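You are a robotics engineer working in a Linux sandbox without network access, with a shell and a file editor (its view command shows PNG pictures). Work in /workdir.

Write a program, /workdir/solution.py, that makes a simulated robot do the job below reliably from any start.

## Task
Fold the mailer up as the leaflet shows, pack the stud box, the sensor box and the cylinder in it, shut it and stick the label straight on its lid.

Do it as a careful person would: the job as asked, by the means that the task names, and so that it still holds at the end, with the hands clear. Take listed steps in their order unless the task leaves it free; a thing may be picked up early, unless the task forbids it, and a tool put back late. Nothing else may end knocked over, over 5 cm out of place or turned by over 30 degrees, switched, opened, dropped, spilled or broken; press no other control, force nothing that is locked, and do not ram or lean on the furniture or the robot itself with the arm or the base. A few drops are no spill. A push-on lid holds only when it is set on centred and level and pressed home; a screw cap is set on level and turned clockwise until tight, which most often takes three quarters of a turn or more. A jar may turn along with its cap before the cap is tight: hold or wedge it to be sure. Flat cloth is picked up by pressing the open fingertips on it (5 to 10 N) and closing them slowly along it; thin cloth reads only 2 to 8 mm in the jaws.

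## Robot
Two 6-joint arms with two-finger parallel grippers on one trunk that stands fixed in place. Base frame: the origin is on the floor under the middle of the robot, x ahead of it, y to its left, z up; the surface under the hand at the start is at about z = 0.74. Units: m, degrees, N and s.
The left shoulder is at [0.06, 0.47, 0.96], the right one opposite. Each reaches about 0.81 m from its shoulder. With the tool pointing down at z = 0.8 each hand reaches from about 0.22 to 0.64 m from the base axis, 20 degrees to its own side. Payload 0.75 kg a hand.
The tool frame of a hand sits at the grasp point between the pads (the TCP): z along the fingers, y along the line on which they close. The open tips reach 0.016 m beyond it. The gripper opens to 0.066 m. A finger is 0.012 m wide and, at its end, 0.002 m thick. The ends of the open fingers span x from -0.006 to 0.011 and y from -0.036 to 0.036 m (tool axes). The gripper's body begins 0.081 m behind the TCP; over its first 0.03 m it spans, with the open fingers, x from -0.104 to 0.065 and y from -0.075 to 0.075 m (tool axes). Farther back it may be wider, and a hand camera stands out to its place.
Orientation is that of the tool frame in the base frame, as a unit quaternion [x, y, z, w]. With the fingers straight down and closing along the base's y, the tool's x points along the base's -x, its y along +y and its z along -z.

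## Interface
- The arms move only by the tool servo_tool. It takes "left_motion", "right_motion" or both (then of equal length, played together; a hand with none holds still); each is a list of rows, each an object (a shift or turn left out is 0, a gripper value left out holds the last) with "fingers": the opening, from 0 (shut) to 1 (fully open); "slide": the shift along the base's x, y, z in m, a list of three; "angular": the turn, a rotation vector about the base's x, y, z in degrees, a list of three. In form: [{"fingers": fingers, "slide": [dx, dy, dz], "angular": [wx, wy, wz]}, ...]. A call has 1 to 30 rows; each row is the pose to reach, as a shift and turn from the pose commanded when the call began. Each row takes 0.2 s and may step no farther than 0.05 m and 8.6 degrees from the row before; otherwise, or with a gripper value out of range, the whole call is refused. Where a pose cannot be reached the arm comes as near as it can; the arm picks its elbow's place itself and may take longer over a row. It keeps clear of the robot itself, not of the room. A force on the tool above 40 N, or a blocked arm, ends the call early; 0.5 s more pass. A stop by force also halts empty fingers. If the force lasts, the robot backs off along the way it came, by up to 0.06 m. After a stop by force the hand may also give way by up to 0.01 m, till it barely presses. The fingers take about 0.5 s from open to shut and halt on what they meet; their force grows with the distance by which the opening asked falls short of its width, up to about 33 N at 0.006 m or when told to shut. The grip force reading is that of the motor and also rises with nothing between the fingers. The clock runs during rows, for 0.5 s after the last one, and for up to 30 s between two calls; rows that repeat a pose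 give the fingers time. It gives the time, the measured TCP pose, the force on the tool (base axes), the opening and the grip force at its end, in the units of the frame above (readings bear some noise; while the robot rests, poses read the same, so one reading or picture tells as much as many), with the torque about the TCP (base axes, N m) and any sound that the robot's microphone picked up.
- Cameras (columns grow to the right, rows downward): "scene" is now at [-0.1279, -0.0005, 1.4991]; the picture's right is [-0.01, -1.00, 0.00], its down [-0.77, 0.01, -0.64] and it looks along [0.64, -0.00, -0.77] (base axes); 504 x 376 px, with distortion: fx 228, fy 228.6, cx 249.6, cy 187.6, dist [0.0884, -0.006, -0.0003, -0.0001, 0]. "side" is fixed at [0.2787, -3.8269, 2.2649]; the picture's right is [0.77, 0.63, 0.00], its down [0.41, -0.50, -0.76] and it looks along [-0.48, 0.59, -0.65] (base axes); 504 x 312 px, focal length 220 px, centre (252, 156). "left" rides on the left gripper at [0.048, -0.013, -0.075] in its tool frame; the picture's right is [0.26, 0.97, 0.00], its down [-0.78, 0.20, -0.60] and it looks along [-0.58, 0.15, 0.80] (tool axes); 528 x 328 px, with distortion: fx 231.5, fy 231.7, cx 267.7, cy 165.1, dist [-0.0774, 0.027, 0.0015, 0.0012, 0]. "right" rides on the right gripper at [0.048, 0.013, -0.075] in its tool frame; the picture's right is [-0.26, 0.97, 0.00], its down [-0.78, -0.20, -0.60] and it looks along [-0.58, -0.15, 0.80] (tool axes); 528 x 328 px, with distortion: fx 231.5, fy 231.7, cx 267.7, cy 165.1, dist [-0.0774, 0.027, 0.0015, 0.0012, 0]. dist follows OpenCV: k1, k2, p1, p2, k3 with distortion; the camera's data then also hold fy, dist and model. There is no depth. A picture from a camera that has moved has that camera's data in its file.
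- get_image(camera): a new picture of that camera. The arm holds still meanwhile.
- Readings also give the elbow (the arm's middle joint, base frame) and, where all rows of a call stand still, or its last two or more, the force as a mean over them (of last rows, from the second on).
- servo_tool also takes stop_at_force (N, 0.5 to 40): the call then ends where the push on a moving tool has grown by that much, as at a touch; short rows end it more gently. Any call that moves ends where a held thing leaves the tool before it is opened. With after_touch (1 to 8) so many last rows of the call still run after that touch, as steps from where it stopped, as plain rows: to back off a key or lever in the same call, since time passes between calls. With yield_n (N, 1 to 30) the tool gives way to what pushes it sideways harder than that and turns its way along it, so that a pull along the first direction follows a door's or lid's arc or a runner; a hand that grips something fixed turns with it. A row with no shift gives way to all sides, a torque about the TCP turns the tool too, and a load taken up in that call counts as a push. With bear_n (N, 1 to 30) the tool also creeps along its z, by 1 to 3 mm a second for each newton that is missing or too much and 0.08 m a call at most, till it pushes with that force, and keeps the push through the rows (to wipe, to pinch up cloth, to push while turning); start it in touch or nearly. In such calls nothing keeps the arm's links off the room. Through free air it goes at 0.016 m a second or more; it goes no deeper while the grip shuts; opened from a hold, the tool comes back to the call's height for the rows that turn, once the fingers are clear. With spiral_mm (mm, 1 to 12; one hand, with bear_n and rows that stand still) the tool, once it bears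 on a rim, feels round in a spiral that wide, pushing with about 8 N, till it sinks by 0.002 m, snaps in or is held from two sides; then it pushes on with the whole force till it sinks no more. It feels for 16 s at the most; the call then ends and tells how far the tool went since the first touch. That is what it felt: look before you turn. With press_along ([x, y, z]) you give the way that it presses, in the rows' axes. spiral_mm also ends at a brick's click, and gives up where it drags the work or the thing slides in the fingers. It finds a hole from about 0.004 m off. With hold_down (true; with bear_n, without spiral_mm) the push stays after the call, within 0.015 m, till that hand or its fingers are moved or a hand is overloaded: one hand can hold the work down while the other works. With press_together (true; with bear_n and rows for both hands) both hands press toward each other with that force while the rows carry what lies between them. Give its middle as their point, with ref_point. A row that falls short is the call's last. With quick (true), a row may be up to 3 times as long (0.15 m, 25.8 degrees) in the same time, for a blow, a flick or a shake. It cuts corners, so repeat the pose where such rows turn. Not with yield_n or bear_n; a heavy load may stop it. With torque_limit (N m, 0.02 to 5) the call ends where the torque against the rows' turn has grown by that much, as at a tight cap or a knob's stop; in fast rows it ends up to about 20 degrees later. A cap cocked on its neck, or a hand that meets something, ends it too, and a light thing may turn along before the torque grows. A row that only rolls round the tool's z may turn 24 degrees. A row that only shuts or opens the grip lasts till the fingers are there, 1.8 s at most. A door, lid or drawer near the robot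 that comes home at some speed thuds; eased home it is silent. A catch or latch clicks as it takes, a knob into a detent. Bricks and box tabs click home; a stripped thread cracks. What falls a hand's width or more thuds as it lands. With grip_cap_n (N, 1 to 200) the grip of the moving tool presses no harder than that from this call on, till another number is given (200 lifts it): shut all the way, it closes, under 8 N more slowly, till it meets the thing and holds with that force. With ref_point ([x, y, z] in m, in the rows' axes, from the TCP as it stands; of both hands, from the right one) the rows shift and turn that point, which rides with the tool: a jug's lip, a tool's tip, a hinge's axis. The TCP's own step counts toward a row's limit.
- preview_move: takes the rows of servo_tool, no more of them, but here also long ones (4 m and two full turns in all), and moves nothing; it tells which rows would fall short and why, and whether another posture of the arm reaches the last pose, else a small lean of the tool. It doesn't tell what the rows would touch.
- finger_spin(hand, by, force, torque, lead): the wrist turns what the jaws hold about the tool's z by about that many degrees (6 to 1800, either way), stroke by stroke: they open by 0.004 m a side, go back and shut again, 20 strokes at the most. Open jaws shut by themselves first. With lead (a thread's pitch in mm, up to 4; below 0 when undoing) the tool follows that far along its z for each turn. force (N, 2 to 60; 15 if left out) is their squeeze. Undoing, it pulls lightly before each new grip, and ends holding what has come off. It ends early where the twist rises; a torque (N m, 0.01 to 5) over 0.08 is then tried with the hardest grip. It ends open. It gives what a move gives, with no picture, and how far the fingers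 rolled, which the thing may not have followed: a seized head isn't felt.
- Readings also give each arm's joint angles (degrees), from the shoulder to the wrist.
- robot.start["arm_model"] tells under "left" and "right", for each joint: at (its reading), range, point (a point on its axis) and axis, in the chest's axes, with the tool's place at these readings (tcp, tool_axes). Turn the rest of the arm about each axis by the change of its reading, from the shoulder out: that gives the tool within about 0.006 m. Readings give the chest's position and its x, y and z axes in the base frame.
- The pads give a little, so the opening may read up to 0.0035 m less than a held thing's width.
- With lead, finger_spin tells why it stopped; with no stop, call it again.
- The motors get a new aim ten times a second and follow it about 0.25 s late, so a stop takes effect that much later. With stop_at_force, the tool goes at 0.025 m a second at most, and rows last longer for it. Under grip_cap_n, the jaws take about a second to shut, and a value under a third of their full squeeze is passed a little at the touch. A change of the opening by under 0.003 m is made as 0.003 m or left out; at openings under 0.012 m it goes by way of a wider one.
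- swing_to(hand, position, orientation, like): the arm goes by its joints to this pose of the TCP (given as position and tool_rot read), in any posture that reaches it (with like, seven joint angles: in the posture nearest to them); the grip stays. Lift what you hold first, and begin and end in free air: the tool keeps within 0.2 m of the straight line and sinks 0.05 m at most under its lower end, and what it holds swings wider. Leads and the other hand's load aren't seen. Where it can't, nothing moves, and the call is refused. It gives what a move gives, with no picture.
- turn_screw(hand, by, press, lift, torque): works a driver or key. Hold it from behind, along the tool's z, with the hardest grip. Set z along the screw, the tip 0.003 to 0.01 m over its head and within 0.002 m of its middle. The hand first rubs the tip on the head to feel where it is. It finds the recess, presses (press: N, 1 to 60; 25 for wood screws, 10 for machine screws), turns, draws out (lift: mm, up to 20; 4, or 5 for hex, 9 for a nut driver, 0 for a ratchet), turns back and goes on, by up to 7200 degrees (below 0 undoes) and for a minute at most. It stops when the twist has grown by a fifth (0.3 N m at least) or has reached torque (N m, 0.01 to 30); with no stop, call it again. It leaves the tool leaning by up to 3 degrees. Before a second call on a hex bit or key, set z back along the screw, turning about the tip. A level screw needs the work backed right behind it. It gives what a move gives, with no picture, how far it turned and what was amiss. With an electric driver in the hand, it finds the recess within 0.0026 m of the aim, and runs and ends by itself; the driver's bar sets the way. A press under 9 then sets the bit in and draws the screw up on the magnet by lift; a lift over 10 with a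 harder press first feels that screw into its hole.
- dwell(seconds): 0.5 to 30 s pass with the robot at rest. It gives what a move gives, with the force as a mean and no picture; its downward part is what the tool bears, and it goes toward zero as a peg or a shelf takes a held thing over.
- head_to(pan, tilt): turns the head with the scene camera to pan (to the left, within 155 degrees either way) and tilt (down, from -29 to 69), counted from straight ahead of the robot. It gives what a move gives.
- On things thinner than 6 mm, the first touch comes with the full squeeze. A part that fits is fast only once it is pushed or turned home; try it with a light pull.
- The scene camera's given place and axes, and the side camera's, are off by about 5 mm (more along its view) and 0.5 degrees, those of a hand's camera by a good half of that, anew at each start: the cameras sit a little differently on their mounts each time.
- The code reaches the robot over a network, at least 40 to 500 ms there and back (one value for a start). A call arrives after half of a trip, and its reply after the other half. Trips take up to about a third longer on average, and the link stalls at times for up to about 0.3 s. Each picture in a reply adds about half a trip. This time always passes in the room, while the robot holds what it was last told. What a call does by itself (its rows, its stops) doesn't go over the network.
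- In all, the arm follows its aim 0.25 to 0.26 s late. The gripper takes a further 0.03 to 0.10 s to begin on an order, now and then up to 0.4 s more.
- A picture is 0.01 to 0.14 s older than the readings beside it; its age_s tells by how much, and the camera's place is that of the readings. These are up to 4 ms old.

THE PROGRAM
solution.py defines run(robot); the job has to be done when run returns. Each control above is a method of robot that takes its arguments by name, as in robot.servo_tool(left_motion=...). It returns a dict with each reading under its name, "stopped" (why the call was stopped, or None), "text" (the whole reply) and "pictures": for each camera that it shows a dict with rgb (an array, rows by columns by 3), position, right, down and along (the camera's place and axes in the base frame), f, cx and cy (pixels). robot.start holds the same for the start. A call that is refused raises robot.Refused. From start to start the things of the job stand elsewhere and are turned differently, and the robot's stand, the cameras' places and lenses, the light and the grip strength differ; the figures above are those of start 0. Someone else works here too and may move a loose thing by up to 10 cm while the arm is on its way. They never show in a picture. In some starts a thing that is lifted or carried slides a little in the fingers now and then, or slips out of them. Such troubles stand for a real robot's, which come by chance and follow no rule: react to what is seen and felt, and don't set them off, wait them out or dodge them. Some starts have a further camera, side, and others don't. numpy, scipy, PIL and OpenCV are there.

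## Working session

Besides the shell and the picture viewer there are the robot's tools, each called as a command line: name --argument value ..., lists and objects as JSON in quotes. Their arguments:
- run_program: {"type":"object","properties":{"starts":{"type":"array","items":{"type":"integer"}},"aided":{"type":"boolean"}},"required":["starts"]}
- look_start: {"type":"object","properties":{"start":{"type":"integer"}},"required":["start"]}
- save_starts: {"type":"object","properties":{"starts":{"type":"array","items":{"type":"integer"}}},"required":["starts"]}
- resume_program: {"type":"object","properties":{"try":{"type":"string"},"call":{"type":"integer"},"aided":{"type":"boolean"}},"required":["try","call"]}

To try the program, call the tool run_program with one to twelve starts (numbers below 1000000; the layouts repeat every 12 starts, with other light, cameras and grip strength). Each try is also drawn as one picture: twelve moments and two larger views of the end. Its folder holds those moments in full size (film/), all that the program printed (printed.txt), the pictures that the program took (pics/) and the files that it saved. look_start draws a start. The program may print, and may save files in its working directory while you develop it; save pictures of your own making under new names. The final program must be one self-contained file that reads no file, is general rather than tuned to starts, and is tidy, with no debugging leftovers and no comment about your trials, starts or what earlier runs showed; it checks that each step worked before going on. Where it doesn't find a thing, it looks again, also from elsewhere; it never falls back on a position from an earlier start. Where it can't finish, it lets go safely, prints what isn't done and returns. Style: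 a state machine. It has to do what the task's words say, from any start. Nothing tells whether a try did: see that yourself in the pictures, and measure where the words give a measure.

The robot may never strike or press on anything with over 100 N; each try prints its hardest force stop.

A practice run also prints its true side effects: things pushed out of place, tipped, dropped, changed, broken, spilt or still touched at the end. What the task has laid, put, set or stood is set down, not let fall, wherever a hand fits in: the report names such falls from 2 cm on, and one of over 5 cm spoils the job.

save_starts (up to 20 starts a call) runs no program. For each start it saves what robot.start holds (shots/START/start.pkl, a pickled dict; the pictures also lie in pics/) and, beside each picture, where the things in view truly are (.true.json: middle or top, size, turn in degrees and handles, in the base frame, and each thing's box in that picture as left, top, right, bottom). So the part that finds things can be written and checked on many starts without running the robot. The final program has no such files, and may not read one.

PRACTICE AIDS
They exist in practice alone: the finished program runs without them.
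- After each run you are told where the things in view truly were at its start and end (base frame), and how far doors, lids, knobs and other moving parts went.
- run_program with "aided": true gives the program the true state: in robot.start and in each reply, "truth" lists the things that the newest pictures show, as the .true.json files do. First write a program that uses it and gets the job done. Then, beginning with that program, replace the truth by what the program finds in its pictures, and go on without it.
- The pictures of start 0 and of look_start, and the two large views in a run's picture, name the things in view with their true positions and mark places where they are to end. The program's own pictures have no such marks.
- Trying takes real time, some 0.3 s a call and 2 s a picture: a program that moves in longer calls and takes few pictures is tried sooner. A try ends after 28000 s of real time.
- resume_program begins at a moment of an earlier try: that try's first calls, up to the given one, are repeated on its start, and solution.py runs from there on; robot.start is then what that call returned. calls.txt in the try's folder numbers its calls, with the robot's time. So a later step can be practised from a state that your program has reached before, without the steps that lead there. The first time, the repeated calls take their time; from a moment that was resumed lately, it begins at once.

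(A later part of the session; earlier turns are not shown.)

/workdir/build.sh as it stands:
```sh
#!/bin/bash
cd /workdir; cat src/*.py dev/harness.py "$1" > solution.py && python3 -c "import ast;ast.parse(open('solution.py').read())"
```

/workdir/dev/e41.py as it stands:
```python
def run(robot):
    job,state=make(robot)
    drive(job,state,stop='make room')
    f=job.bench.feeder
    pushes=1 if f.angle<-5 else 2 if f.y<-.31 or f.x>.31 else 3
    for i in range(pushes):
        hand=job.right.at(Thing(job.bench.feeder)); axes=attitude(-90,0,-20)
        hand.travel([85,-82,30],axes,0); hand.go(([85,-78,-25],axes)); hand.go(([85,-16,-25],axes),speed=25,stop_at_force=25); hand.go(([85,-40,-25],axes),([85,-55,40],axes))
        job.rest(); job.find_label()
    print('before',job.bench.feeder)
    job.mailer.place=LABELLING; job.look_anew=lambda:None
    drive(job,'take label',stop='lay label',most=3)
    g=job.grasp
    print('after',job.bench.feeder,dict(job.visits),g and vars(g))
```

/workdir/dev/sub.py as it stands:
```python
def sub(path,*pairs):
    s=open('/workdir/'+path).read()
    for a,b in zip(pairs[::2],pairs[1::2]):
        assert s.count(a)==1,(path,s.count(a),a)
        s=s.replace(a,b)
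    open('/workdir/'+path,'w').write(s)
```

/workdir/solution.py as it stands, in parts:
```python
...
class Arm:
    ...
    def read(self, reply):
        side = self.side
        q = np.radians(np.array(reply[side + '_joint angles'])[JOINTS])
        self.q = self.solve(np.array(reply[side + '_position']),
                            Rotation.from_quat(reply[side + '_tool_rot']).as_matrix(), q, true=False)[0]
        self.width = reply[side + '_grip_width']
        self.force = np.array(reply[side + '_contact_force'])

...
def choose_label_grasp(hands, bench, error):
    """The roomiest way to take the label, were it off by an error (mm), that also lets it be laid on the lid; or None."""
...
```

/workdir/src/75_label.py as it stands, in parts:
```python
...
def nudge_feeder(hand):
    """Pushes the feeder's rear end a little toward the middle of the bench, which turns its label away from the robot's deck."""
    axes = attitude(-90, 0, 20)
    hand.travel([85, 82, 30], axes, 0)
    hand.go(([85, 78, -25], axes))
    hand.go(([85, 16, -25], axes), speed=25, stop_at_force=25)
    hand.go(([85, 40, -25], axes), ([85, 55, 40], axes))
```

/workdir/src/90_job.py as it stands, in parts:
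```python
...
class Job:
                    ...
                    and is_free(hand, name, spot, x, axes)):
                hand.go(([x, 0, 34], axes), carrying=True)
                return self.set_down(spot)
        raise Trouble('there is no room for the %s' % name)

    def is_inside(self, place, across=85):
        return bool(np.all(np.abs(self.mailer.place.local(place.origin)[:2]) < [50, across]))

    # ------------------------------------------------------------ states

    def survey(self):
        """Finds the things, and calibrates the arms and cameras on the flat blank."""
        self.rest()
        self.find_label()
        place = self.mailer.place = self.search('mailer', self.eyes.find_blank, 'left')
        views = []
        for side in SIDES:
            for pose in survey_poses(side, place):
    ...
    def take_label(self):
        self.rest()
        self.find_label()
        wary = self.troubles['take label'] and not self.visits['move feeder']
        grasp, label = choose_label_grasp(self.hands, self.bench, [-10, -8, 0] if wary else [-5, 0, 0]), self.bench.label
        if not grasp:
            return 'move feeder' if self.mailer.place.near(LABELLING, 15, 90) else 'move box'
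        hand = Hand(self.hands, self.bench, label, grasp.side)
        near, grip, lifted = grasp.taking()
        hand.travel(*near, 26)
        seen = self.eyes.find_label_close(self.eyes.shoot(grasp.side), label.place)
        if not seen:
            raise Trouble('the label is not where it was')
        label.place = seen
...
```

```bash
cd /workdir && tail -18 runs/103_start167/log.txt | cut -c1-220; grep -n "run" runs/102_start167/log.txt | head -20 | cut -c1-200
```

```text
20 survey.travel_to m(-2,-6,1,a0,t0)  | r(7,-109,82)e(0,1,-3)f(4,4,-3)w66
22 survey.travel_to m(-2,-6,1,a0,t0)  | r(-2,-61,56)e(-0,-1,-4)f(-5,-4,0)w66
24 survey.travel_to m(-2,-6,1,a0,t0)  | r(-32,-70,76)e(1,-1,-4)f(4,5,-2)w66
26 survey.travel_to m(-2,-6,1,a0,t0)  | r(-55,-480,237)e(-1,-1,-3)f(4,2,1)w66
  blank (0.3086, 0.0506, 1.8) true(-2,-6,1,a0.2,t0)
  cal (0.3075, 0.0447, 1.9) true(0,0,1,a0.1,t0) off [ 0.5 -0.3] [-0.8  0.2  0.3  0.9  1.1 -4.3] [-0.2  0.1  0.5 -0.2  0.2 -0.2]
  label 29 ['scene'] (0.2837, -0.2793, 8.9) true(-1,3,-0,a-0.9,t0) 75
30 travel.travel_to m(0,0,1,a0,t0)  | r(40,-230,102)e(0,1,-3)f(-4,-3,1)w0
31 <module>.run m(0,0,1,a0,t0)  | r(41,-236,48)e(0,-1,-2)f(1,2,1)w0
32 <module>.run !r:feeder -27 m(0,0,1,a0,t0)  | r(46,-281,50)e(-2,16,-0)f(4,17,-2)w0
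33 <module>.run !r:feeder -27 m(0,0,1,a0,t0)  | r(43,-258,111)e(-0,-0,-4)f(-1,-2,-3)w0
34 rest.travel_to m(0,0,1,a0,t0)  | l(-24,386,241)e(1,-0,1)f(-1,-0,-2)w66
35 rest.travel_to m(0,0,1,a0,t0)  | r(-55,-474,237)e(-1,-1,-3)f(4,1,0)w66
  label 36 ['scene'] (0.2884, -0.2993, -3.1) true(-0,4,-0,a0.1,t0) 75
37 travel.travel_to m(0,0,1,a0,t0)  | r(62,-267,101)e(1,2,-4)f(-4,-4,1)w0
38 <module>.run m(0,0,1,a0,t0)  | r(60,-272,48)e(-0,1,-2)f(1,0,1)w0
   [39] stopped in row 9 (right hand): the force on the tool changed by as much as was asked; the commanded pose now lies on the row's line, as far along as the tool got
39 <module>.run !r:feeder -27 m(0,0,1,a0,t0)  | l(-22,386,243)e(0,0,0)f(-0,2,0)w66 r(55,-285,52)e(0,0,-0)f(-3,-3,-1)w0
22:31 <module>.run m(0,0,1,a0,t0)  | r(41,-236,48)e(1,-0,-2)f(2,1,2)w0
23:32 <module>.run !r:feeder -27 m(0,0,1,a0,t0)  | r(46,-281,50)e(-2,16,0)f(5,18,-2)w0
24:33 <module>.run !r:feeder -27 m(0,0,1,a0,t0)  | r(42,-259,111)e(-1,-0,-4)f(-0,-1,-3)w0
30:38 <module>.run m(0,0,1,a0,t0)  | r(61,-272,47)e(-0,0,-3)f(1,1,2)w0
31:39 <module>.run !r:feeder -27 m(0,0,1,a0,t0)  | r(58,-320,50)e(3,14,-0)f(8,15,-2)w0
32:40 <module>.run !r:feeder -27 m(0,0,1,a0,t0)  | r(59,-296,111)e(0,0,-4)f(-0,-1,-3)w0
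38:45 <module>.run m(0,0,1,a0,t0)  | r(77,-314,46)e(1,-0,-4)f(1,2,1)w0
39:46 <module>.run !r:feeder -27 m(0,0,1,a0,t0)  | r(62,-361,51)e(6,12,1)f(11,14,-1)w0
40:47 <module>.run !r:feeder -27 m(0,0,1,a0,t0)  | r(68,-336,112)e(-1,-0,-3)f(-1,-1,-4)w0
```

```bash
cd /workdir && sed -i 's/speed=25, stop_at_force=25)/speed=25)/' src/75_label.py && sed -i 's/,stop_at_force=25//; s/job.look_anew=lambda:None/Job.look_anew=lambda s:None/' dev/e41.py && tail -8 src/75_label.py && ./build.sh dev/e41.py
```

```text
def nudge_feeder(hand):
    """Pushes the feeder's rear end a little toward the middle of the bench, which turns its label away from the robot's deck."""
    axes = attitude(-90, 0, 20)
    hand.travel([85, 82, 30], axes, 0)
    hand.go(([85, 78, -25], axes))
    hand.go(([85, 16, -25], axes), speed=25)
    hand.go(([85, 40, -25], axes), ([85, 55, 40], axes))
```

run_program --starts '[163,167]' --aided true

```text
start 163: the program ran to its end; ended at 134 s after 67 calls; force stops 0; side effects: spares label is still touched; picture: runs/104_start163/film.png
truly, at the start (base frame, m): mailer middle [0.318, 0.062, 0.741], turned -108.0 degrees; stud box middle [0.356, 0.418, 0.749], turned 167.0 degrees; mailer inside top [0.322, 0.06, 0.743], turned -108.0 degrees; sensor box middle [0.47, 0.433, 0.748], turned -75.0 degrees; cylinder middle [0.462, 0.315, 0.748], turned 156.0 degrees; label middle [0.329, -0.281, 0.815], turned -82.0 degrees; mailer right outer wall middle [0.279, -0.062, 0.741], turned to -0.0 degrees (shut 90.0, open 0.0); mailer front wall middle [0.234, 0.088, 0.741], turned to 0.0 degrees (shut 90.0, open 0.0); mailer back wall middle [0.402, 0.035, 0.741], turned to -0.0 degrees (shut 90.0, open 0.0); mailer right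 wall top middle [0.268, -0.096, 0.741], turned to 0.0 degrees (shut 90.0, open 0.0); mailer right back ear middle [0.364, -0.079, 0.741], turned to 0.0 degrees (shut 90.0, open 0.0); mailer right inner wall middle [0.258, -0.128, 0.741], turned to 0.0 degrees (shut 90.0, open 0.0); mailer left outer wall middle [0.357, 0.185, 0.741], turned to -0.0 degrees (shut 90.0, open 0.0); mailer lid middle [0.484, 0.009, 0.741], turned to -0.0 degrees (shut 90.0, open 0.0); mailer right lid wing middle [0.451, -0.096, 0.741], turned to 0.0 degrees (shut 90.0, open 0.0); mailer left front ear middle [0.272, 0.202, 0.741], turned to -0.0 degrees (shut 90.0, open 0.0)
truly, at the end (base frame, m): mailer middle [0.318, 0.062, 0.741], turned -108.0 degrees; stud box middle [0.356, 0.418, 0.749], turned 167.0 degrees; mailer inside top [0.322, 0.06, 0.743], turned -108.0 degrees; sensor box middle [0.47, 0.433, 0.748], turned -75.0 degrees; cylinder middle [0.462, 0.315, 0.748], turned 156.0 degrees; label middle [0.33, -0.32, 0.848], turned -106.0 degrees; label feeder middle [0.378, -0.325, 0.777], turned -107.0 degrees; mailer right inner wall middle [0.258, -0.128, 0.741], turned to 0.0 degrees (shut 90.0, open 0.0); mailer right wall top middle [0.268, -0.096, 0.741], turned to 0.0 degrees (shut 90.0, open 0.0); orange sensor plug middle [0.532, -0.523, 0.765], turned -90.0 degrees; mailer right back ear middle [0.364, -0.079, 0.741], turned to 0.0 degrees (shut 90.0, open 0.0); mailer right outer wall middle [0.279, -0.062, 0.741], turned to -0.0 degrees (shut 90.0, open 0.0); mailer left inner wall middle [0.378, 0.251, 0.741], turned to 0.0 degrees (shut 90.0, open 0.0); mailer right lid wing middle [0.451, -0.096, 0.741], turned to 0.0 degrees (shut 90.0, open 0.0); orange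 sensor plug middle [0.532, -0.577, 0.765], turned -90.0 degrees; mailer left front ear middle [0.272, 0.202, 0.741], turned to -0.0 degrees (shut 90.0, open 0.0)
truly, parts that move: mailer right outer wall turns from 90 (shut) to 0 (open) degrees: -0 at the start, -0 to -0 on the way, -0 at the end; mailer front wall turns from 90 (shut) to 0 (open) degrees: 0 at the start, 0 to 0 on the way, 0 at the end; mailer back wall turns from 90 (shut) to 0 (open) degrees: -0 at the start, -0 to -0 on the way, -0 at the end; mailer right wall top turns from 90 (shut) to 0 (open) degrees: 0 at the start, 0 to 0 on the way, 0 at the end; mailer right back ear turns from 90 (shut) to 0 (open) degrees: 0 at the start, 0 to 0 on the way, 0 at the end; mailer right inner wall turns from 90 (shut) to 0 (open) degrees: 0 at the start, 0 to 0 on the way, 0 at the end; mailer left outer wall turns from 90 (shut) to 0 (open) degrees: -0 at the start, -0 to -0 on the way, -0 at the end; mailer lid turns from 90 (shut) to 0 (open) degrees: -0 at the start, -0 to -0 on the way, -0 at the end
survey@0 make room@29 t=50 real=65
@43 before (0.3328, -0.3150, -18.0)
@67 take label@43 lay label@67 t=133 real=34
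@67 @67 after (0.3328, -0.3150, -18.0) {'survey': 1, 'take label': 1} {'side': 'right', 'heading': 80, 'pitch': 30, 'flip': 1, 'point': array([-28.,  37.,   0.])}

start 167: the program ran to its end; ended at 217 s after 150 calls; force stops 0; side effects: spares label is still touched; picture: runs/104_start167/film.png
truly, at the start (base frame, m): mailer middle [0.307, 0.045, 0.741], turned -88.0 degrees; stud box middle [0.276, 0.355, 0.749], turned -68.0 degrees; mailer inside top [0.311, 0.045, 0.743], turned -88.0 degrees; sensor box middle [0.373, 0.356, 0.748], turned -68.0 degrees; cylinder middle [0.478, 0.301, 0.748], turned -88.0 degrees; label middle [0.282, -0.276, 0.815], turned -82.0 degrees; mailer back wall middle [0.396, 0.047, 0.741], turned to -0.0 degrees (shut 90.0, open 0.0); mailer right back ear middle [0.397, -0.073, 0.741], turned to 0.0 degrees (shut 90.0, open 0.0); mailer right outer wall middle [0.311, -0.085, 0.741], turned to -0.0 degrees (shut 90.0, open 0.0); mailer right wall top middle [0.312, -0.12, 0.741], turned to 0.0 degrees (shut 90.0, open 0.0); mailer lid middle [0.482, 0.05, 0.741], turned to -0.0 degrees (shut 90.0, open 0.0); mailer front wall middle [0.22, 0.042, 0.741], turned to 0.0 degrees (shut 90.0, open 0.0); mailer right lid wing middle [0.485, -0.061, 0.741], turned to 0.0 degrees (shut 90.0, open 0.0); mailer right front ear middle [0.224, -0.078, 0.741], turned to -0.0 degrees (shut 90.0, open 0.0); mailer right inner wall middle [0.313, -0.154, 0.741], turned to 0.0 degrees (shut 90.0, open 0.0); mailer left back ear middle [0.391, 0.167, 0.741], turned to 0.0 degrees (shut 90.0, open 0.0)
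truly, at the end (base frame, m): mailer middle [0.307, 0.045, 0.741], turned -88.0 degrees; stud box middle [0.276, 0.355, 0.749], turned -68.0 degrees; mailer inside top [0.311, 0.045, 0.743], turned -88.0 degrees; sensor box middle [0.373, 0.356, 0.748], turned -68.0 degrees; cylinder middle [0.478, 0.301, 0.748], turned -88.0 degrees; label middle [0.294, -0.316, 0.849], turned -110.0 degrees; label feeder middle [0.342, -0.323, 0.777], turned -111.0 degrees; mailer right inner wall middle [0.313, -0.154, 0.741], turned to 0.0 degrees (shut 90.0, open 0.0); mailer right wall top middle [0.312, -0.12, 0.741], turned to 0.0 degrees (shut 90.0, open 0.0); mailer right outer wall middle [0.311, -0.085, 0.741], turned to -0.0 degrees (shut 90.0, open 0.0); mailer right front ear middle [0.224, -0.078, 0.741], turned to -0.0 degrees (shut 90.0, open 0.0); mailer left inner wall middle [0.302, 0.244, 0.741], turned to 0.0 degrees (shut 90.0, open 0.0); mailer left wall top middle [0.303, 0.21, 0.741], turned to 0.0 degrees (shut 90.0, open 0.0); mailer right back ear middle [0.397, -0.073, 0.741], turned to 0.0 degrees (shut 90.0, open 0.0); mailer left outer wall middle [0.304, 0.175, 0.741], turned to -0.0 degrees (shut 90.0, open 0.0); mailer left front ear middle [0.217, 0.162, 0.741], turned to -0.0 degrees (shut 90.0, open 0.0)
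truly, parts that move: mailer back wall turns from 90 (shut) to 0 (open) degrees: -0 at the start, -0 to -0 on the way, -0 at the end; mailer right back ear turns from 90 (shut) to 0 (open) degrees: 0 at the start, 0 to 0 on the way, 0 at the end; mailer right outer wall turns from 90 (shut) to 0 (open) degrees: -0 at the start, -0 to -0 on the way, -0 at the end; mailer right wall top turns from 90 (shut) to 0 (open) degrees: 0 at the start, 0 to 0 on the way, 0 at the end; mailer lid turns from 90 (shut) to 0 (open) degrees: -0 at the start, -0 to -0 on the way, -0 at the end; mailer front wall turns from 90 (shut) to 0 (open) degrees: 0 at the start, 0 to 0 on the way, 0 at the end; mailer right lid wing turns from 90 (shut) to 0 (open) degrees: 0 at the start, 0 to 0 on the way, 0 at the end; mailer right front ear turns from 90 (shut) to 0 (open) degrees: -0 at the start, -0 to -0 on the way, -0 at the end
survey@0 make room@29 t=49 real=65
@50 before (0.2901, -0.3364, -30.9)
@84 @84 take label: a move was cut short (out of reach)
@109 @109 take label: a move was cut short (out of reach)
@150 take label@90 take label@115 lay label@150 t=217 real=119
@150 @150 after (0.3015, -0.3117, -20.2) {'survey': 1, 'take label': 4, 'move feeder': 1} {'side': 'right', 'heading': 85, 'pitch': 38, 'flip': 1, 'point': array([-28.,  37.,   0.])}
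```

```bash
cd /workdir && sed -n '/=== take label/,$p' runs/104_start167/log.txt | grep -v "rest.travel" | cut -c1-190
```

```text
=== take label call 50 t=115
  label 53 ['scene'] (0.2901, -0.3364, -30.9) true(-3,3,-0,a-1.1,t0) 75
=== move feeder call 59 t=120
60 travel.travel_to m(-77,-35,1,a2,t0)  | r(-65,-531,102)e(-1,-1,-3)f(0,0,3)w0
61 move_feeder.nudge_feeder m(-77,-35,1,a2,t0)  | r(-62,-526,47)e(-0,1,-3)f(1,0,2)w0
62 move_feeder.nudge_feeder !r:feeder -26 m(-77,-35,1,a2,t0)  | r(-31,-482,45)e(-0,-9,-5)f(-8,-14,4)w0
63 move_feeder.nudge_feeder !r:feeder -23 m(-77,-35,1,a2,t0)  | r(-52,-508,113)e(-2,-1,-2)f(-0,1,-3)w0
=== take label call 63 t=136
  label 66 ['scene'] (0.3015, -0.3117, -20.2) true(-2,3,-0,a-0.8,t0) 75
   [81] every row is in reach
82 travel.travel_to !r:deck -11 !r:right base -20 m(-77,-35,1,a2,t0)  | r(-140,-445,101)e(-1,1,-2)f(2,-0,2)w26
  label 83 ['right'] (0.2958, -0.3084, -20.2) true(4,2,1,a-0.8,t0) 74
   [84] right hand out of reach, approached as far as the arm can: row 1 (row 1: the arm would meet the robot's body; short by 0.006 m and 0.0 degrees)
84 step.take_label !r:deck -16 !r:right base -26 m(-77,-35,1,a2,t0)  | l(-113,349,244)e(2,-1,4)f(0,0,-0)w66 r(-140,-438,97)e(0,-0,-0)f(1,-1,3)w26
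TROUBLE @84 take label: a move was cut short (out of reach)
step:2471 take_label:2351 go:1148 play:1138 played:2614 play:326 send:364
TROUBLE take label: a move was cut short (out of reach)
step:2471 take_label:2351 go:1148 play:1138 played:2614 play:326 send:364
85 attempt.relax m(-77,-35,1,a2,t0)  | l(-111,348,244)e(1,-1,0)f(1,1,-1)w66
86 attempt.grip m(-77,-35,1,a2,t0)  | l(-111,348,245)e(1,-1,0)f(0,0,-2)w66
87 attempt.back_off m(-77,-35,1,a2,t0)  | l(-115,349,314)e(-1,-0,-0)f(0,0,-2)w66
   [88] right hand out of reach, approached as far as the arm can: row 1 (row 1: the arm would meet the robot's body; short by 0.006 m and 1.0 degrees)
88 attempt.relax !r:deck -13 !r:right base -24 m(-77,-35,1,a2,t0)  | l(-115,349,315)e(-1,-0,0)f(1,-0,-2)w66 r(-141,-437,96)e(0,-0,-0)f(0,-1,2)w26
89 attempt.grip !r:deck -13 !r:right base -25 m(-77,-35,1,a2,t0)  | r(-143,-437,95)e(-1,1,-0)f(1,-1,1)w51
   [90] right hand out of reach, approached as far as the arm can: row 1 (row 1: the arm would meet the robot's body; short by 0.021 m and 1.0 degrees)
90 attempt.back_off !r:deck -27 !r:right base -38 m(-77,-35,1,a2,t0)  | l(-115,348,315)e(-1,-1,1)f(1,1,-3)w66 r(-146,-439,94)e(0,0,0)f(2,-0,-4)w51
=== take label call 90 t=160
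  label 93 ['scene'] (0.3015, -0.3117, -20.3) true(-2,3,-0,a-0.7,t0) 75
   [108] every row is in reach
   [109] right hand out of reach, approached as far as the arm can: row 13 (row 13: the arm would meet the robot's body; short by 0.003 m and 2.0 degrees)
109 travel.travel_to !r:deck -11 !r:right base -20 m(-77,-35,1,a2,t0)  | l(-116,350,237)e(-1,0,-3)f(-0,1,1)w66 r(-140,-444,107)e(0,0,-0)f(1,0,2)w26
TROUBLE @109 take label: a move was cut short (out of reach)
step:2471 take_label:2346 travel:1170 travel_to:1176 play:1138 played:2614 play:326 send:364
TROUBLE take label: a move was cut short (out of reach)
step:2471 take_label:2346 travel:1170 travel_to:1176 play:1138 played:2614 play:326 send:364
110 attempt.relax m(-77,-35,1,a2,t0)  | l(-117,350,235)e(-1,0,-1)f(-0,1,2)w66
111 attempt.grip m(-77,-35,1,a2,t0)  | l(-117,350,234)e(-1,-0,-3)f(0,0,2)w66
112 attempt.back_off m(-77,-35,1,a2,t0)  | l(-116,351,306)e(-0,1,-0)f(1,-0,-2)w66
   [113] right hand out of reach, approached as far as the arm can: row 1 (row 1: the arm would meet the robot's body; short by 0.003 m and 1.0 degrees)
113 attempt.relax !r:deck -11 !r:right base -18 m(-77,-35,1,a2,t0)  | l(-116,351,306)e(-0,1,-0)f(1,-0,-2)w66 r(-140,-444,106)e(0,0,-0)f(1,0,3)w26
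114 attempt.grip !r:deck -11 !r:right base -18 m(-77,-35,1,a2,t0)  | r(-141,-444,106)e(-1,0,-0)f(1,-0,0)w51
   [115] right hand out of reach, approached as far as the arm can: row 1 (row 1: the arm would meet the robot's body; short by 0.026 m and 1.0 degrees)
115 attempt.back_off !r:deck -25 !r:right base -36 m(-77,-35,1,a2,t0)  | l(-115,351,307)e(-0,1,0)f(1,0,-2)w66 r(-141,-444,105)e(-0,0,0)f(1,1,1)w51
=== take label call 115 t=184
  label 118 ['scene'] (0.3015, -0.3117, -20.2) true(-2,3,-0,a-0.8,t0) 75
   [138] every row is in reach
139 travel.travel_to !r:deck -4 !r:right base -18 m(-77,-35,1,a2,t0)  | r(-139,-448,102)e(-2,-1,-1)f(1,-0,2)w26
  label 140 ['right'] (0.2956, -0.3088, -20.1) true(5,2,1,a-0.9,t0) 74
141 step.take_label !r:deck -6 !r:right base -26 m(-77,-35,1,a2,t0)  | r(-141,-435,94)e(-3,0,-1)f(2,-2,3)w26
142 settle.settle !r:deck -6 !r:right base -26 m(-77,-35,1,a2,t0)  | r(-139,-435,95)e(-1,1,-0)f(-3,1,3)w26
143 settle.settle !r:deck -6 !r:right base -26 m(-77,-35,1,a2,t0)  | r(-138,-435,94)e(1,0,-1)f(0,-1,-4)w26
144 settle.settle !r:deck -6 !r:right base -26 m(-77,-35,1,a2,t0)  | r(-138,-436,95)e(0,-1,-0)f(3,-1,-4)w26
145 step.take_label !r:deck -7 !r:right base -22 m(-77,-35,1,a2,t0)  | r(-128,-414,78)e(0,0,1)f(-3,-0,1)w26
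146 take_label.grip !r:deck -7 !r:right base -15 m(-77,-35,1,a2,t0)  | r(-128,-413,79)e(0,1,2)f(-8,-6,12)w3
147 take_label.grip !r:deck -7 !r:right base -15 m(-77,-35,1,a2,t0)  | r(-128,-412,79)e(0,2,2)f(-8,-4,11)w3
148 step.take_label !r:deck -4 !r:right base -16 m(-77,-35,1,a2,t0)  | r(-127,-413,88)e(1,1,1)f(5,5,-5)w0
149 step.take_label !r:right base -16 m(-77,-35,1,a2,t0)  | r(-129,-413,135)e(-0,1,1)f(-1,0,-4)w0
  label 150 ['right'] None None
TROUBLE take label@90 take label@115 lay label@150 t=217 real=119
TROUBLE @150 after (0.3015, -0.3117, -20.2) {'survey': 1, 'take label': 4, 'move feeder': 1} {'side': 'right', 'heading': 85, 'pitch': 38, 'flip': 1, 'point': array([-28.,  37.,   0.])}
TROUBLE after (0.3015, -0.3117, -20.2) {'survey': 1, 'take label': 4, 'move feeder': 1} {'side': 'right', 'heading': 85, 'pitch': 38, 'flip': 1, 'point': array([-28.,  37.,   0.])}
```

```bash
cd /workdir && python3 - <<'E'
exec(open('dev/sub.py').read())
sub('src/90_job.py',
"""        wary = self.troubles['take label'] and not self.visits['move feeder']
        grasp, label = choose_label_grasp(self.hands, self.bench, [-10, -8, 0] if wary else [-5, 0, 0]), self.bench.label
""","""        grasp, label = self.label_grasp(), self.bench.label
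""",
"""    # ------------------------------------------------------------ states
""",
'''    # ------------------------------------------------------------ parts of the labelling

    def label_grasp(self):
        """After a trouble a grasp with more room is sought, even if the feeder has to be nudged for it."""
        if self.troubles['take label']:
            grasp = choose_label_grasp(self.hands, self.bench, [-10, -8, 0])
            if grasp or not self.visits['move feeder']:
                return grasp
        return choose_label_grasp(self.hands, self.bench, [-5, 0, 0])

    # ------------------------------------------------------------ states
''')
E
cat src/*.py > solution.py && python3 -m pyflakes solution.py 2>/dev/null; python3 -c "import ast;ast.parse(open('solution.py').read())"; awk 'length>132' solution.py | wc -l; timeout 550 python3 dev/dry.py all 0 1 2 3 4 5 6 7 8 9 10 11
```

```text
3
0 26 t=869
1 27 t=880
2 27 t=886
3 26 t=863
4 25 t=849
5 24 t=829
6 25 t=851
7 25 t=848
8 24 t=836
9 25 t=850
10 26 t=861
11 27 t=883
   step.take_label right right base n=11 min -10
   pack.set_aside left left base n=1 min -1
```

```bash
cd /workdir && cat src/65_pack.py src/70_shut.py
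```

```text
# ---------------------------------------------------------------- the things to pack

BERTHS = {'stud box': (-4, 0), 'sensor box': (52, -13), 'cylinder': (-56, 13)}     # Y in the mailer, and the hand's lean
GRIP_HEIGHT = 6.5                             # of the fingertips over an item's underside
OPEN_BENCH = Place(0.40, 0.38, 0)             # where the left hand takes an item most easily
Held = collections.namedtuple('Held', 'name size place x axes')     # an item, where it was taken from, and how


def outline(name, place):
    """Points round the rim of an item, on the bench."""
    length, width, _ = ITEMS[name]
    return place.world([[x * length / 2, y * width / 2, 0] for x in (-1, -0.5, 0, 0.5, 1) for y in (-1, 0, 1)])


def distance_to_blank(name, place, mailer):
    points = mailer.local(outline(name, place))
    return min(-cv2.pointPolygonTest(np.float32(panel[3]), (x, y), True) for panel in PANELS.values() for x, y, _ in points)


def distance_to_items(bench, name, place):
    others = {n: b for n, b in bench.blocks().items() if n in ITEMS and n != name}
    points = outline(name, place) + [0, 0, 8 * MM]
    return gaps(points, np.zeros(len(points)), others).min() / MM if others else np.inf


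def item_grasps(hand, name):
    """The ways to take an item by its long sides, the roomiest first: room (m), point along the item and tool axes."""
    place, blocks, grasps = hand.thing.place, hand.bench.blocks(without=[name, 'bench']), []
    for yaw, lean, roll, x in itertools.product((0, 180), (0, -12, 12, -24, 24), (0, -11, 11), (0, -12, 12)):
        axes = attitude(yaw, lean, roll)
        postures = [hand.arm.reach(*hand.pose([x, 0, z], axes)) for z in (7, 80)]
        if all(q is not None and -120 < np.degrees(q[5]) < 160 for q in postures):
            room = gaps(*hand.arm.spheres(postures, (ITEMS[name][1] + 15) * MM), blocks).min()
            handiness = abs(wrap(place.angle + yaw)) / 90 + abs(lean) / 4 + abs(roll) + abs(x) / 3
            grasps.append((min(room, 12 * MM) - handiness * 0.5 * MM, x, axes))
    return sorted(grasps, key=lambda grasp: -grasp[0])


def choose_item_grasp(hand, name):
    """The point and tool axes of the roomiest way to take an item that the robot allows with some margin, or None."""
    for room, x, axes in item_grasps(hand, name)[:12]:
        poses = [hand.pose([x, 0, z], axes) for z in (82, 45, 7)]
        postures = [hand.arm.reach(p + [-9 * MM, 4 * MM, 0], R) for p, R in poses]
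        if room > -12 * MM and all(q is not None for q in postures) and hand.hands.allows(hand.side, postures):
            return x, axes
    return None


def choose_item_drag(hand, name):
    """The tool axes and the shift (mm) that draw an item into the open; the hand's frame is on the item's top."""
    place, blocks = hand.bench.items[name].place, hand.bench.blocks(without=[name, 'bench'])
    points, toward = outline(name, place) + [0, 0, MM], unit(OPEN_BENCH.origin - place.origin)
    way = max((rot('z', heading) @ [45, 0, 0] for heading in range(0, 360, 20)),
              key=lambda way: min(gaps(points + way * MM, np.zeros(len(points)), blocks).min() / MM, 30) + 0.2 * way @ toward)
    options = []
    for yaw, lean_x, lean_y in itertools.product((0, -45, -90), (0, 15, 30, -15), (0, 20, 40)):
        axes = attitude(yaw, lean_x, lean_y)
        postures = [hand.arm.reach(*hand.pose(point, axes)) for point in (-65 * axes[:, 2], [0, 0, 0], way)]
        if all(q is not None for q in postures):
            room = gaps(*hand.arm.spheres(postures, 0), blocks)[:, 10:].min() / MM
            options.append((min(room, 15) - np.hypot(lean_x, lean_y) / 5 + yaw / 90, axes))
    if not options:
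        hand.bench.items[name].place = None
        raise Trouble('the %s is out of reach' % name)
    return max(options, key=lambda option: option[0])[1], way


def cargo_spheres(name, x):
    length, width, _ = ITEMS[name]
    return np.array([(TIP[0] / MM - x + f * length / 2, y * (width / 2 - 8), 14, 12)
                     for f in (-0.85, -0.3, 0.3, 0.85) for y in (-1, 1)]) * MM


def grip_pose(x, axes):
    """The origin and axes of a gripped item in the tool frame."""
    level = pointing(axes[:, 2] * [1, 0, 1], axes[:, 0] * [1, 0, 1])
    return TIP - level.T @ [x, 0, GRIP_HEIGHT] * MM, level.T


def slant(grip):
    """The angle by which the wrist leans toward the lid when a gripped item lies level in the box."""
    return np.degrees(np.arctan(grip[1][2, 0] / grip[1][0, 0]))


def spots_near(place):
    """Places at the side of the bench for an item, the handiest first."""
    spots = [Place(x, y, place.angle + turn) for x in np.arange(0.30, 0.59, 0.02) for y in np.arange(0.32, 0.52, 0.02)
             for turn in (0, wrap(-place.angle, 180), wrap(90 - place.angle, 180))]
    return sorted(spots, key=lambda spot: np.linalg.norm(spot.origin - place.origin) + abs(spot.angle - place.angle) * MM)


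def is_free(hand, name, spot, x, axes):
    """Whether a held item can be set down at a place, and taken up from there again."""
    p, R = hand.at(Thing(spot)).pose([x, 0, GRIP_HEIGHT], axes)
    postures = [hand.arm.reach(p - back * R[:, 2], R) for back in (0, 85 * MM)]
    return (all(q is not None and abs(q[5] - hand.arm.goal[5]) < 2 for q in postures)
            and distance_to_items(hand.bench, name, spot) > 35
            and gaps(*hand.arm.spheres(postures, 66 * MM), hand.bench.blocks([name, 'bench', *PANELS])).min() > 8 * MM)


def choose_berth(name, packed, grip):
    """The fingertips' point and the tool axes that set a held item in its berth, on top of whatever lies there."""
    (y, lean), width, floor = BERTHS[name], ITEMS[name][1], CARD
    for other, place in packed.items():
        across = outline(other, place)[:, 1] / MM
        if across.min() < y + width / 2 - 6 and across.max() > y - width / 2 + 6:
            floor = CARD + ITEMS[other][2]
    axes = attitude(0, slant(grip), lean)
    offset = axes @ (grip[0] - TIP) / MM
    return np.array([4 - offset[0], y, floor + GRIP_HEIGHT - 0.5 + width / 2 * np.sin(np.radians(abs(lean)))]), axes


def way_into_box(hand, berth, axes):
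    """Steps that keep a held item low, and the wrist clear of the lid's wing, till it is over its berth."""
    (x0, y0, _), (x, y, _) = hand.where(), berth
    return [([x0, max(y0, 275), 40], hand.axes())] + [(point, axes) for point in (
        [x - 10, 275, 40], [x - 10, 160, 42], [x - 8, 145, 95], [x, y, 95])]


# ---------------------------------------------------------------- shutting the lid

def on_lid(lid, point, axes):
    """A point and tool axes that are given on the flat blank, as they are with the lid at an angle."""
    R, t = panel_frames({'back': 90, 'lid': lid})['lid']
    return R @ point + t, R @ axes


def beside(lean, tilt, yaw=0):
    """Tool axes on the flat blank: the wrist leans outward, then swings toward the flap."""
    return rot('x', -lean) @ attitude(yaw, tilt)


WING_CREASE = np.array([185, 87, CARD / 2])
FLAP_CREASE = np.array([229.5, 55, CARD / 2])


def flap_pose(lid, flap, out=0):
    axes = rot('y', -flap) @ beside(90, 12 - flap / 12, 180)
    return on_lid(lid, polar(FLAP_CREASE, [1, 0], 40, flap) - out * axes[:, 2], axes)


def wedge(lid, flap, span=40, out=0):
    """Fingers astride the edge between lid and flap, from the side. Touching both at span from it, they set the flap's angle."""
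    axes, half = rot('y', 90 - flap / 2) @ beside(90, np.interp(lid, [-45, 20], [6, 22]), 180), np.radians(90 - flap / 2)
    point = polar([229.5, 62, CARD / 2], [1, 0], span * np.cos(half) - 5, 90 + flap / 2) - out * axes[:, 2]
    return (*on_lid(lid, point, axes), min(2 * span * np.sin(half) + CARD / np.cos(half), 66))


def open_lid(hand, lid, flap):
    """Takes a half-shut lid by its flap and bends it far back, so that it stays open."""
    hand.travel(*flap_pose(lid, flap, 100), 40)
    hand.go(flap_pose(lid, flap))
    hand.grip(0, rows=5)
    if hand.opening() > 1:
        hand.go(*[flap_pose(angle, 70) for angle in [*np.linspace(lid, -88, 9)[1:], -70, -50, -30]])
    hand.grip(30)
    hand.back_off(100)


def fold_flap(hand, lid, flap):
    """Takes the tuck flap from the side and bends it far over."""
    hand.travel(*flap_pose(lid, flap, 100), 60 - flap / 3)
    hand.go(flap_pose(lid, flap))
    hand.grip(0, rows=5)
    if hand.opening() > 1:
        hand.go(*[flap_pose(lid, angle) for angle in [*np.linspace(flap, 138, 7)[1:], 110, 75]])
    hand.grip(30)
    hand.back_off(100)


def bend_wings(hand, lid):
    """Takes flat wings by their faces and bends them till they stay half up."""
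    def wing(angle, radius=20, lean=None):
        return on_lid(lid, polar(WING_CREASE, OUTWARD, radius, angle), beside(90 - angle if lean is None else lean, 75 + lid))

    hand.travel(*wing(20, 130, 65), 60)
    hand.go(wing(10, 70, 65), wing(20, 22, 65), speed=100)
    hand.grip(0, rows=5)
    hand.go(*[wing(angle) for angle in (40, 60, 82, 60, 45)], speed=100)
    hand.grip(40)
    hand.go(wing(45, 100), speed=100)


def squeeze_wings(hand, lid):
    """Squeezes half-raised wings flat onto the lid; they spring back to upright."""
    def side(y, height):
        return on_lid(lid, [180, y, height], beside(88, 20))

    def over(angle):
        _, y, height = polar(WING_CREASE, OUTWARD, 38, angle)
        height = max(height + 1, 4)
        return (*side(y, (height - 3) / 2), height + 3)

    hand.travel(*side(175, 15), 32)
    hand.go(side(140, 10), speed=100)
    hand.sweep(*[over(angle) for angle in (45, 60, 90, 110, 130, 145, 160)], (*side(48, 3), 0))
    hand.hands.dwell(1)
    hand.grip(66, rows=5)
    hand.go(side(58, 29), side(185, 29), speed=100)


def swing_lid(hand, lid, flap):
    """Brings the lid over, with the flap held in."""
    hand.travel(*wedge(lid - 2, flap, 30, 100)[:2], 66)
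    hand.go(wedge(lid - 2, flap, 30)[:2])
    angles = np.linspace(lid, np.clip(lid + 55, 20, 45), 5)
    hand.sweep(wedge(lid, 75, 36), *map(wedge, angles[1:], (84, 94, 108, 120)), speed=100, load=[0, 0, -3])
    hand.settle()


def tuck_flap(hand):
    """Lowers the lid till the flap's rim is behind the front wall; if the rim lands on that wall, bends it farther."""
    for held in (122, 131):
        hand.sweep(wedge(45, held), wedge(54, held), wedge(63, held - 2, 38), wedge(71, 112, 28), speed=80,
                   load=[[0, 0, -3]] * 3 + [NO_LOAD])
        if hand.lag() < 11:
            return
    hand.sweep(wedge(45, 112))
    raise Trouble('the flap does not go in')


def on_lid_top(lid):
    return on_lid(lid, [205, 25, -1], DOWN)[0], attitude(-90, 0, 25)
```

```bash
cd /workdir && awk 'length>132 {print FILENAME": "FNR": "length}' src/*.py; cp solution.py old/final_v2.py
```

```text
src/40_survey.py: 15: 134
src/45_eyes.py: 130: 134
src/60_fold.py: 67: 135
```

run_program --starts '[180,181,182,183,184,185,186,187,188,189,190,191]'

```text
start 180: the program ran to its end; ended at 1224 s after 679 calls; force stops 0; side effects: none; picture: runs/105_start180/film.png
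truly, at the start (base frame, m): mailer middle [0.329, 0.059, 0.741], turned -108.0 degrees; stud box middle [0.405, 0.331, 0.749], turned 165.0 degrees; mailer inside top [0.333, 0.058, 0.743], turned -108.0 degrees; sensor box middle [0.588, 0.24, 0.748], turned -63.0 degrees; cylinder middle [0.439, 0.439, 0.748], turned 104.0 degrees; label middle [0.444, -0.253, 0.815], turned -125.0 degrees; mailer left inner wall middle [0.391, 0.249, 0.741], turned to 0.0 degrees (shut 90.0, open 0.0); mailer left wall top middle [0.38, 0.216, 0.741], turned to 0.0 degrees (shut 90.0, open 0.0); mailer left front ear middle [0.284, 0.2, 0.741], turned to -0.0 degrees (shut 90.0, open 0.0); mailer left outer wall middle [0.369, 0.183, 0.741], turned to -0.0 degrees (shut 90.0, open 0.0); mailer right outer wall middle [0.289, -0.064, 0.741], turned to -0.0 degrees (shut 90.0, open 0.0); mailer right wall top middle [0.278, -0.098, 0.741], turned to 0.0 degrees (shut 90.0, open 0.0); mailer right front ear middle [0.209, -0.028, 0.741], turned to -0.0 degrees (shut 90.0, open 0.0); mailer right back ear middle [0.374, -0.082, 0.741], turned to 0.0 degrees (shut 90.0, open 0.0); mailer right inner wall middle [0.267, -0.13, 0.741], turned to 0.0 degrees (shut 90.0, open 0.0); mailer front wall middle [0.246, 0.086, 0.741], turned to 0.0 degrees (shut 90.0, open 0.0)
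truly, at the end (base frame, m): mailer inside top [0.347, 0.079, 0.743], turned -90.0 degrees; label middle [0.339, 0.055, 0.804], turned -91.0 degrees; mailer left wall top middle [0.343, 0.174, 0.804], turned to 91.0 degrees (shut 90.0, open 0.0); label feeder middle [0.48, -0.279, 0.777], turned -125.0 degrees; mailer left outer wall middle [0.343, 0.178, 0.773], turned to 89.6 degrees (shut 90.0, open 0.0); mailer left inner wall middle [0.343, 0.17, 0.773], turned to 88.3 degrees (shut 90.0, open 0.0); mailer left lid wing middle [0.344, 0.164, 0.779], turned to 95.0 degrees (shut 90.0, open 0.0); orange sensor plug middle [0.531, -0.573, 0.765], turned -90.0 degrees; orange sensor plug middle [0.531, -0.627, 0.765], turned -90.0 degrees; mailer lid middle [0.343, 0.079, 0.802], turned to 91.5 degrees (shut 90.0, open 0.0); mailer front wall middle [0.286, 0.079, 0.773], turned to 89.4 degrees (shut 90.0, open 0.0); mailer back wall middle [0.399, 0.079, 0.773], turned to 90.9 degrees (shut 90.0, open 0.0)
truly, parts that move: mailer left inner wall turns from 90 (shut) to 0 (open) degrees: 0 at the start, -2.6 to 106.9 on the way, 88.3 at the end; mailer left wall top turns from 90 (shut) to 0 (open) degrees: 0 at the start, -2.4 to 98.3 on the way, 91 at the end; mailer left front ear turns from 90 (shut) to 0 (open) degrees: -0 at the start, -41.6 to 148.3 on the way, 89.5 at the end; mailer left outer wall turns from 90 (shut) to 0 (open) degrees: -0 at the start, -0 to 93.7 on the way, 89.6 at the end; mailer right outer wall turns from 90 (shut) to 0 (open) degrees: -0 at the start, -0.1 to 90.4 on the way, 89.6 at the end; mailer right wall top turns from 90 (shut) to 0 (open) degrees: 0 at the start, -3.8 to 98.1 on the way, 80.7 at the end; mailer right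 front ear turns from 90 (shut) to 0 (open) degrees: -0 at the start, -41.6 to 149.8 on the way, 89.5 at the end; mailer right back ear turns from 90 (shut) to 0 (open) degrees: 0 at the start, -23.8 to 142.5 on the way, 89.5 at the end

start 181: the program ran to its end; ended at 1242 s after 654 calls; force stops 0; side effects: none; picture: runs/105_start181/film.png
truly, at the start (base frame, m): mailer middle [0.325, 0.04, 0.741], turned -77.0 degrees; stud box middle [0.446, 0.344, 0.749], turned 151.0 degrees; mailer inside top [0.329, 0.041, 0.743], turned -77.0 degrees; sensor box middle [0.436, 0.257, 0.748], turned -176.0 degrees; cylinder middle [0.215, 0.376, 0.748], turned -56.0 degrees; label middle [0.409, -0.29, 0.815], turned -105.0 degrees; mailer right front ear middle [0.268, -0.097, 0.741], turned to -0.0 degrees (shut 90.0, open 0.0); mailer left inner wall middle [0.279, 0.234, 0.741], turned to 0.0 degrees (shut 90.0, open 0.0); mailer right outer wall middle [0.355, -0.087, 0.741], turned to -0.0 degrees (shut 90.0, open 0.0); mailer front wall middle [0.239, 0.02, 0.741], turned to 0.0 degrees (shut 90.0, open 0.0); mailer right wall top middle [0.363, -0.121, 0.741], turned to 0.0 degrees (shut 90.0, open 0.0); mailer left wall top middle [0.287, 0.2, 0.741], turned to 0.0 degrees (shut 90.0, open 0.0); mailer right inner wall middle [0.37, -0.154, 0.741], turned to 0.0 degrees (shut 90.0, open 0.0); mailer left back ear middle [0.381, 0.176, 0.741], turned to 0.0 degrees (shut 90.0, open 0.0); mailer right back ear middle [0.437, -0.057, 0.741], turned to 0.0 degrees (shut 90.0, open 0.0); mailer left outer wall middle [0.295, 0.166, 0.741], turned to -0.0 degrees (shut 90.0, open 0.0)
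truly, at the end (base frame, m): mailer middle [0.357, 0.094, 0.741], turned -92.0 degrees; stud box middle [0.368, 0.085, 0.752], turned 178.0 degrees; mailer inside top [0.361, 0.093, 0.743], turned -92.0 degrees; sensor box middle [0.363, 0.145, 0.751], turned 179.0 degrees; label middle [0.357, 0.072, 0.804], turned -92.0 degrees; label feeder middle [0.452, -0.301, 0.777], turned -105.0 degrees; mailer left wall top middle [0.359, 0.189, 0.805], turned to 87.9 degrees (shut 90.0, open 0.0); mailer left front ear middle [0.328, 0.19, 0.772], turned to 89.5 degrees (shut 90.0, open 0.0); mailer left outer wall middle [0.36, 0.192, 0.773], turned to 89.6 degrees (shut 90.0, open 0.0); mailer left inner wall middle [0.359, 0.185, 0.774], turned to 91.4 degrees (shut 90.0, open 0.0); mailer left lid wing middle [0.36, 0.178, 0.779], turned to 95.7 degrees (shut 90.0, open 0.0); mailer left back ear middle [0.39, 0.188, 0.771], turned to 89.5 degrees (shut 90.0, open 0.0); orange sensor plug middle [0.482, -0.627, 0.765], turned -90.0 degrees; orange sensor plug middle [0.482, -0.673, 0.765], turned -90.0 degrees; mailer lid middle [0.357, 0.093, 0.802], turned to 91.5 degrees (shut 90.0, open 0.0); mailer front wall middle [0.3, 0.095, 0.773], turned to 89.4 degrees (shut 90.0, open 0.0)
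truly, parts that move: mailer right front ear turns from 90 (shut) to 0 (open) degrees: -0 at the start, -35.2 to 146.1 on the way, 89.5 at the end; mailer left inner wall turns from 90 (shut) to 0 (open) degrees: 0 at the start, 0 to 109.1 on the way, 91.4 at the end; mailer right outer wall turns from 90 (shut) to 0 (open) degrees: -0 at the start, -0.1 to 90.4 on the way, 89.6 at the end; mailer front wall turns from 90 (shut) to 0 (open) degrees: 0 at the start, 0 to 150.2 on the way, 89.4 at the end; mailer right wall top turns from 90 (shut) to 0 (open) degrees: 0 at the start, -3.7 to 99 on the way, 90.6 at the end; mailer left wall top turns from 90 (shut) to 0 (open) degrees: 0 at the start, -4.3 to 99.2 on the way, 87.9 at the end; mailer right inner wall turns from 90 (shut) to 0 (open) degrees: 0 at the start, 0 to 109.7 on the way, 88.7 at the end; mailer left back ear turns from 90 (shut) to 0 (open) degrees: 0 at the start, -25.6 to 144.1 on the way, 89.5 at the end

start 182: the program ran to its end; ended at 1278 s after 683 calls; force stops 0; side effects: none; picture: runs/105_start182/film.png
truly, at the start (base frame, m): mailer middle [0.291, 0.009, 0.741], turned -95.0 degrees; stud box middle [0.233, 0.347, 0.749], turned -79.0 degrees; mailer inside top [0.295, 0.009, 0.743], turned -95.0 degrees; sensor box middle [0.373, 0.317, 0.748], turned -90.0 degrees; cylinder middle [0.52, 0.319, 0.748], turned 50.0 degrees; label middle [0.449, -0.286, 0.815], turned -99.0 degrees; mailer back wall middle [0.379, 0.001, 0.741], turned to -0.0 degrees (shut 90.0, open 0.0); mailer right back ear middle [0.366, -0.119, 0.741], turned to 0.0 degrees (shut 90.0, open 0.0); mailer right outer wall middle [0.279, -0.121, 0.741], turned to -0.0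 degrees (shut 90.0, open 0.0); mailer left inner wall middle [0.31, 0.207, 0.741], turned to 0.0 degrees (shut 90.0, open 0.0); mailer lid middle [0.465, -0.007, 0.741], turned to -0.0 degrees (shut 90.0, open 0.0); mailer right lid wing middle [0.455, -0.117, 0.741], turned to 0.0 degrees (shut 90.0, open 0.0); mailer right wall top middle [0.276, -0.155, 0.741], turned to 0.0 degrees (shut 90.0, open 0.0); mailer left wall top middle [0.306, 0.173, 0.741], turned to 0.0 degrees (shut 90.0, open 0.0); mailer front wall middle [0.204, 0.017, 0.741], turned to 0.0 degrees (shut 90.0, open 0.0); mailer left back ear middle [0.389, 0.12, 0.741], turned to 0.0 degrees (shut 90.0, open 0.0)
truly, at the end (base frame, m): mailer inside top [0.362, 0.075, 0.743], turned -89.0 degrees; label middle [0.356, 0.053, 0.804], turned -90.0 degrees; mailer left wall top middle [0.356, 0.17, 0.804], turned to 90.5 degrees (shut 90.0, open 0.0); label feeder middle [0.493, -0.293, 0.777], turned -99.0 degrees; mailer left outer wall middle [0.356, 0.173, 0.773], turned to 89.6 degrees (shut 90.0, open 0.0); mailer left lid wing middle [0.357, 0.16, 0.779], turned to 95.1 degrees (shut 90.0, open 0.0); orange sensor plug middle [0.532, -0.573, 0.765], turned -90.0 degrees; mailer lid middle [0.358, 0.075, 0.802], turned to 91.5 degrees (shut 90.0, open 0.0); mailer front wall middle [0.301, 0.074, 0.773], turned to 89.4 degrees (shut 90.0, open 0.0); mailer back wall middle [0.414, 0.075, 0.773], turned to 90.9 degrees (shut 90.0, open 0.0)
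truly, parts that move: mailer back wall turns from 90 (shut) to 0 (open) degrees: -0 at the start, -0 to 130.2 on the way, 90.9 at the end; mailer right back ear turns from 90 (shut) to 0 (open) degrees: 0 at the start, -22.4 to 138.1 on the way, 89.5 at the end; mailer right outer wall turns from 90 (shut) to 0 (open) degrees: -0 at the start, -0.1 to 90.4 on the way, 89.6 at the end; mailer left inner wall turns from 90 (shut) to 0 (open) degrees: 0 at the start, -0.1 to 109.5 on the way, 88.8 at the end; mailer lid turns from 90 (shut) to 0 (open) degrees: -0 at the start, -81.2 to 91.5 on the way, 91.5 at the end; mailer right lid wing turns from 90 (shut) to 0 (open) degrees: 0 at the start, 0 to 172 on the way, 95.5 at the end; mailer right wall top turns from 90 (shut) to 0 (open) degrees: 0 at the start, -4.4 to 98.4 on the way, 91 at the end; mailer left wall top turns from 90 (shut) to 0 (open) degrees: 0 at the start, -3.4 to 98 on the way, 90.5 at the end

start 183: the program ran to its end; ended at 1422 s after 688 calls; force stops 0; side effects: none; picture: runs/105_start183/film.png
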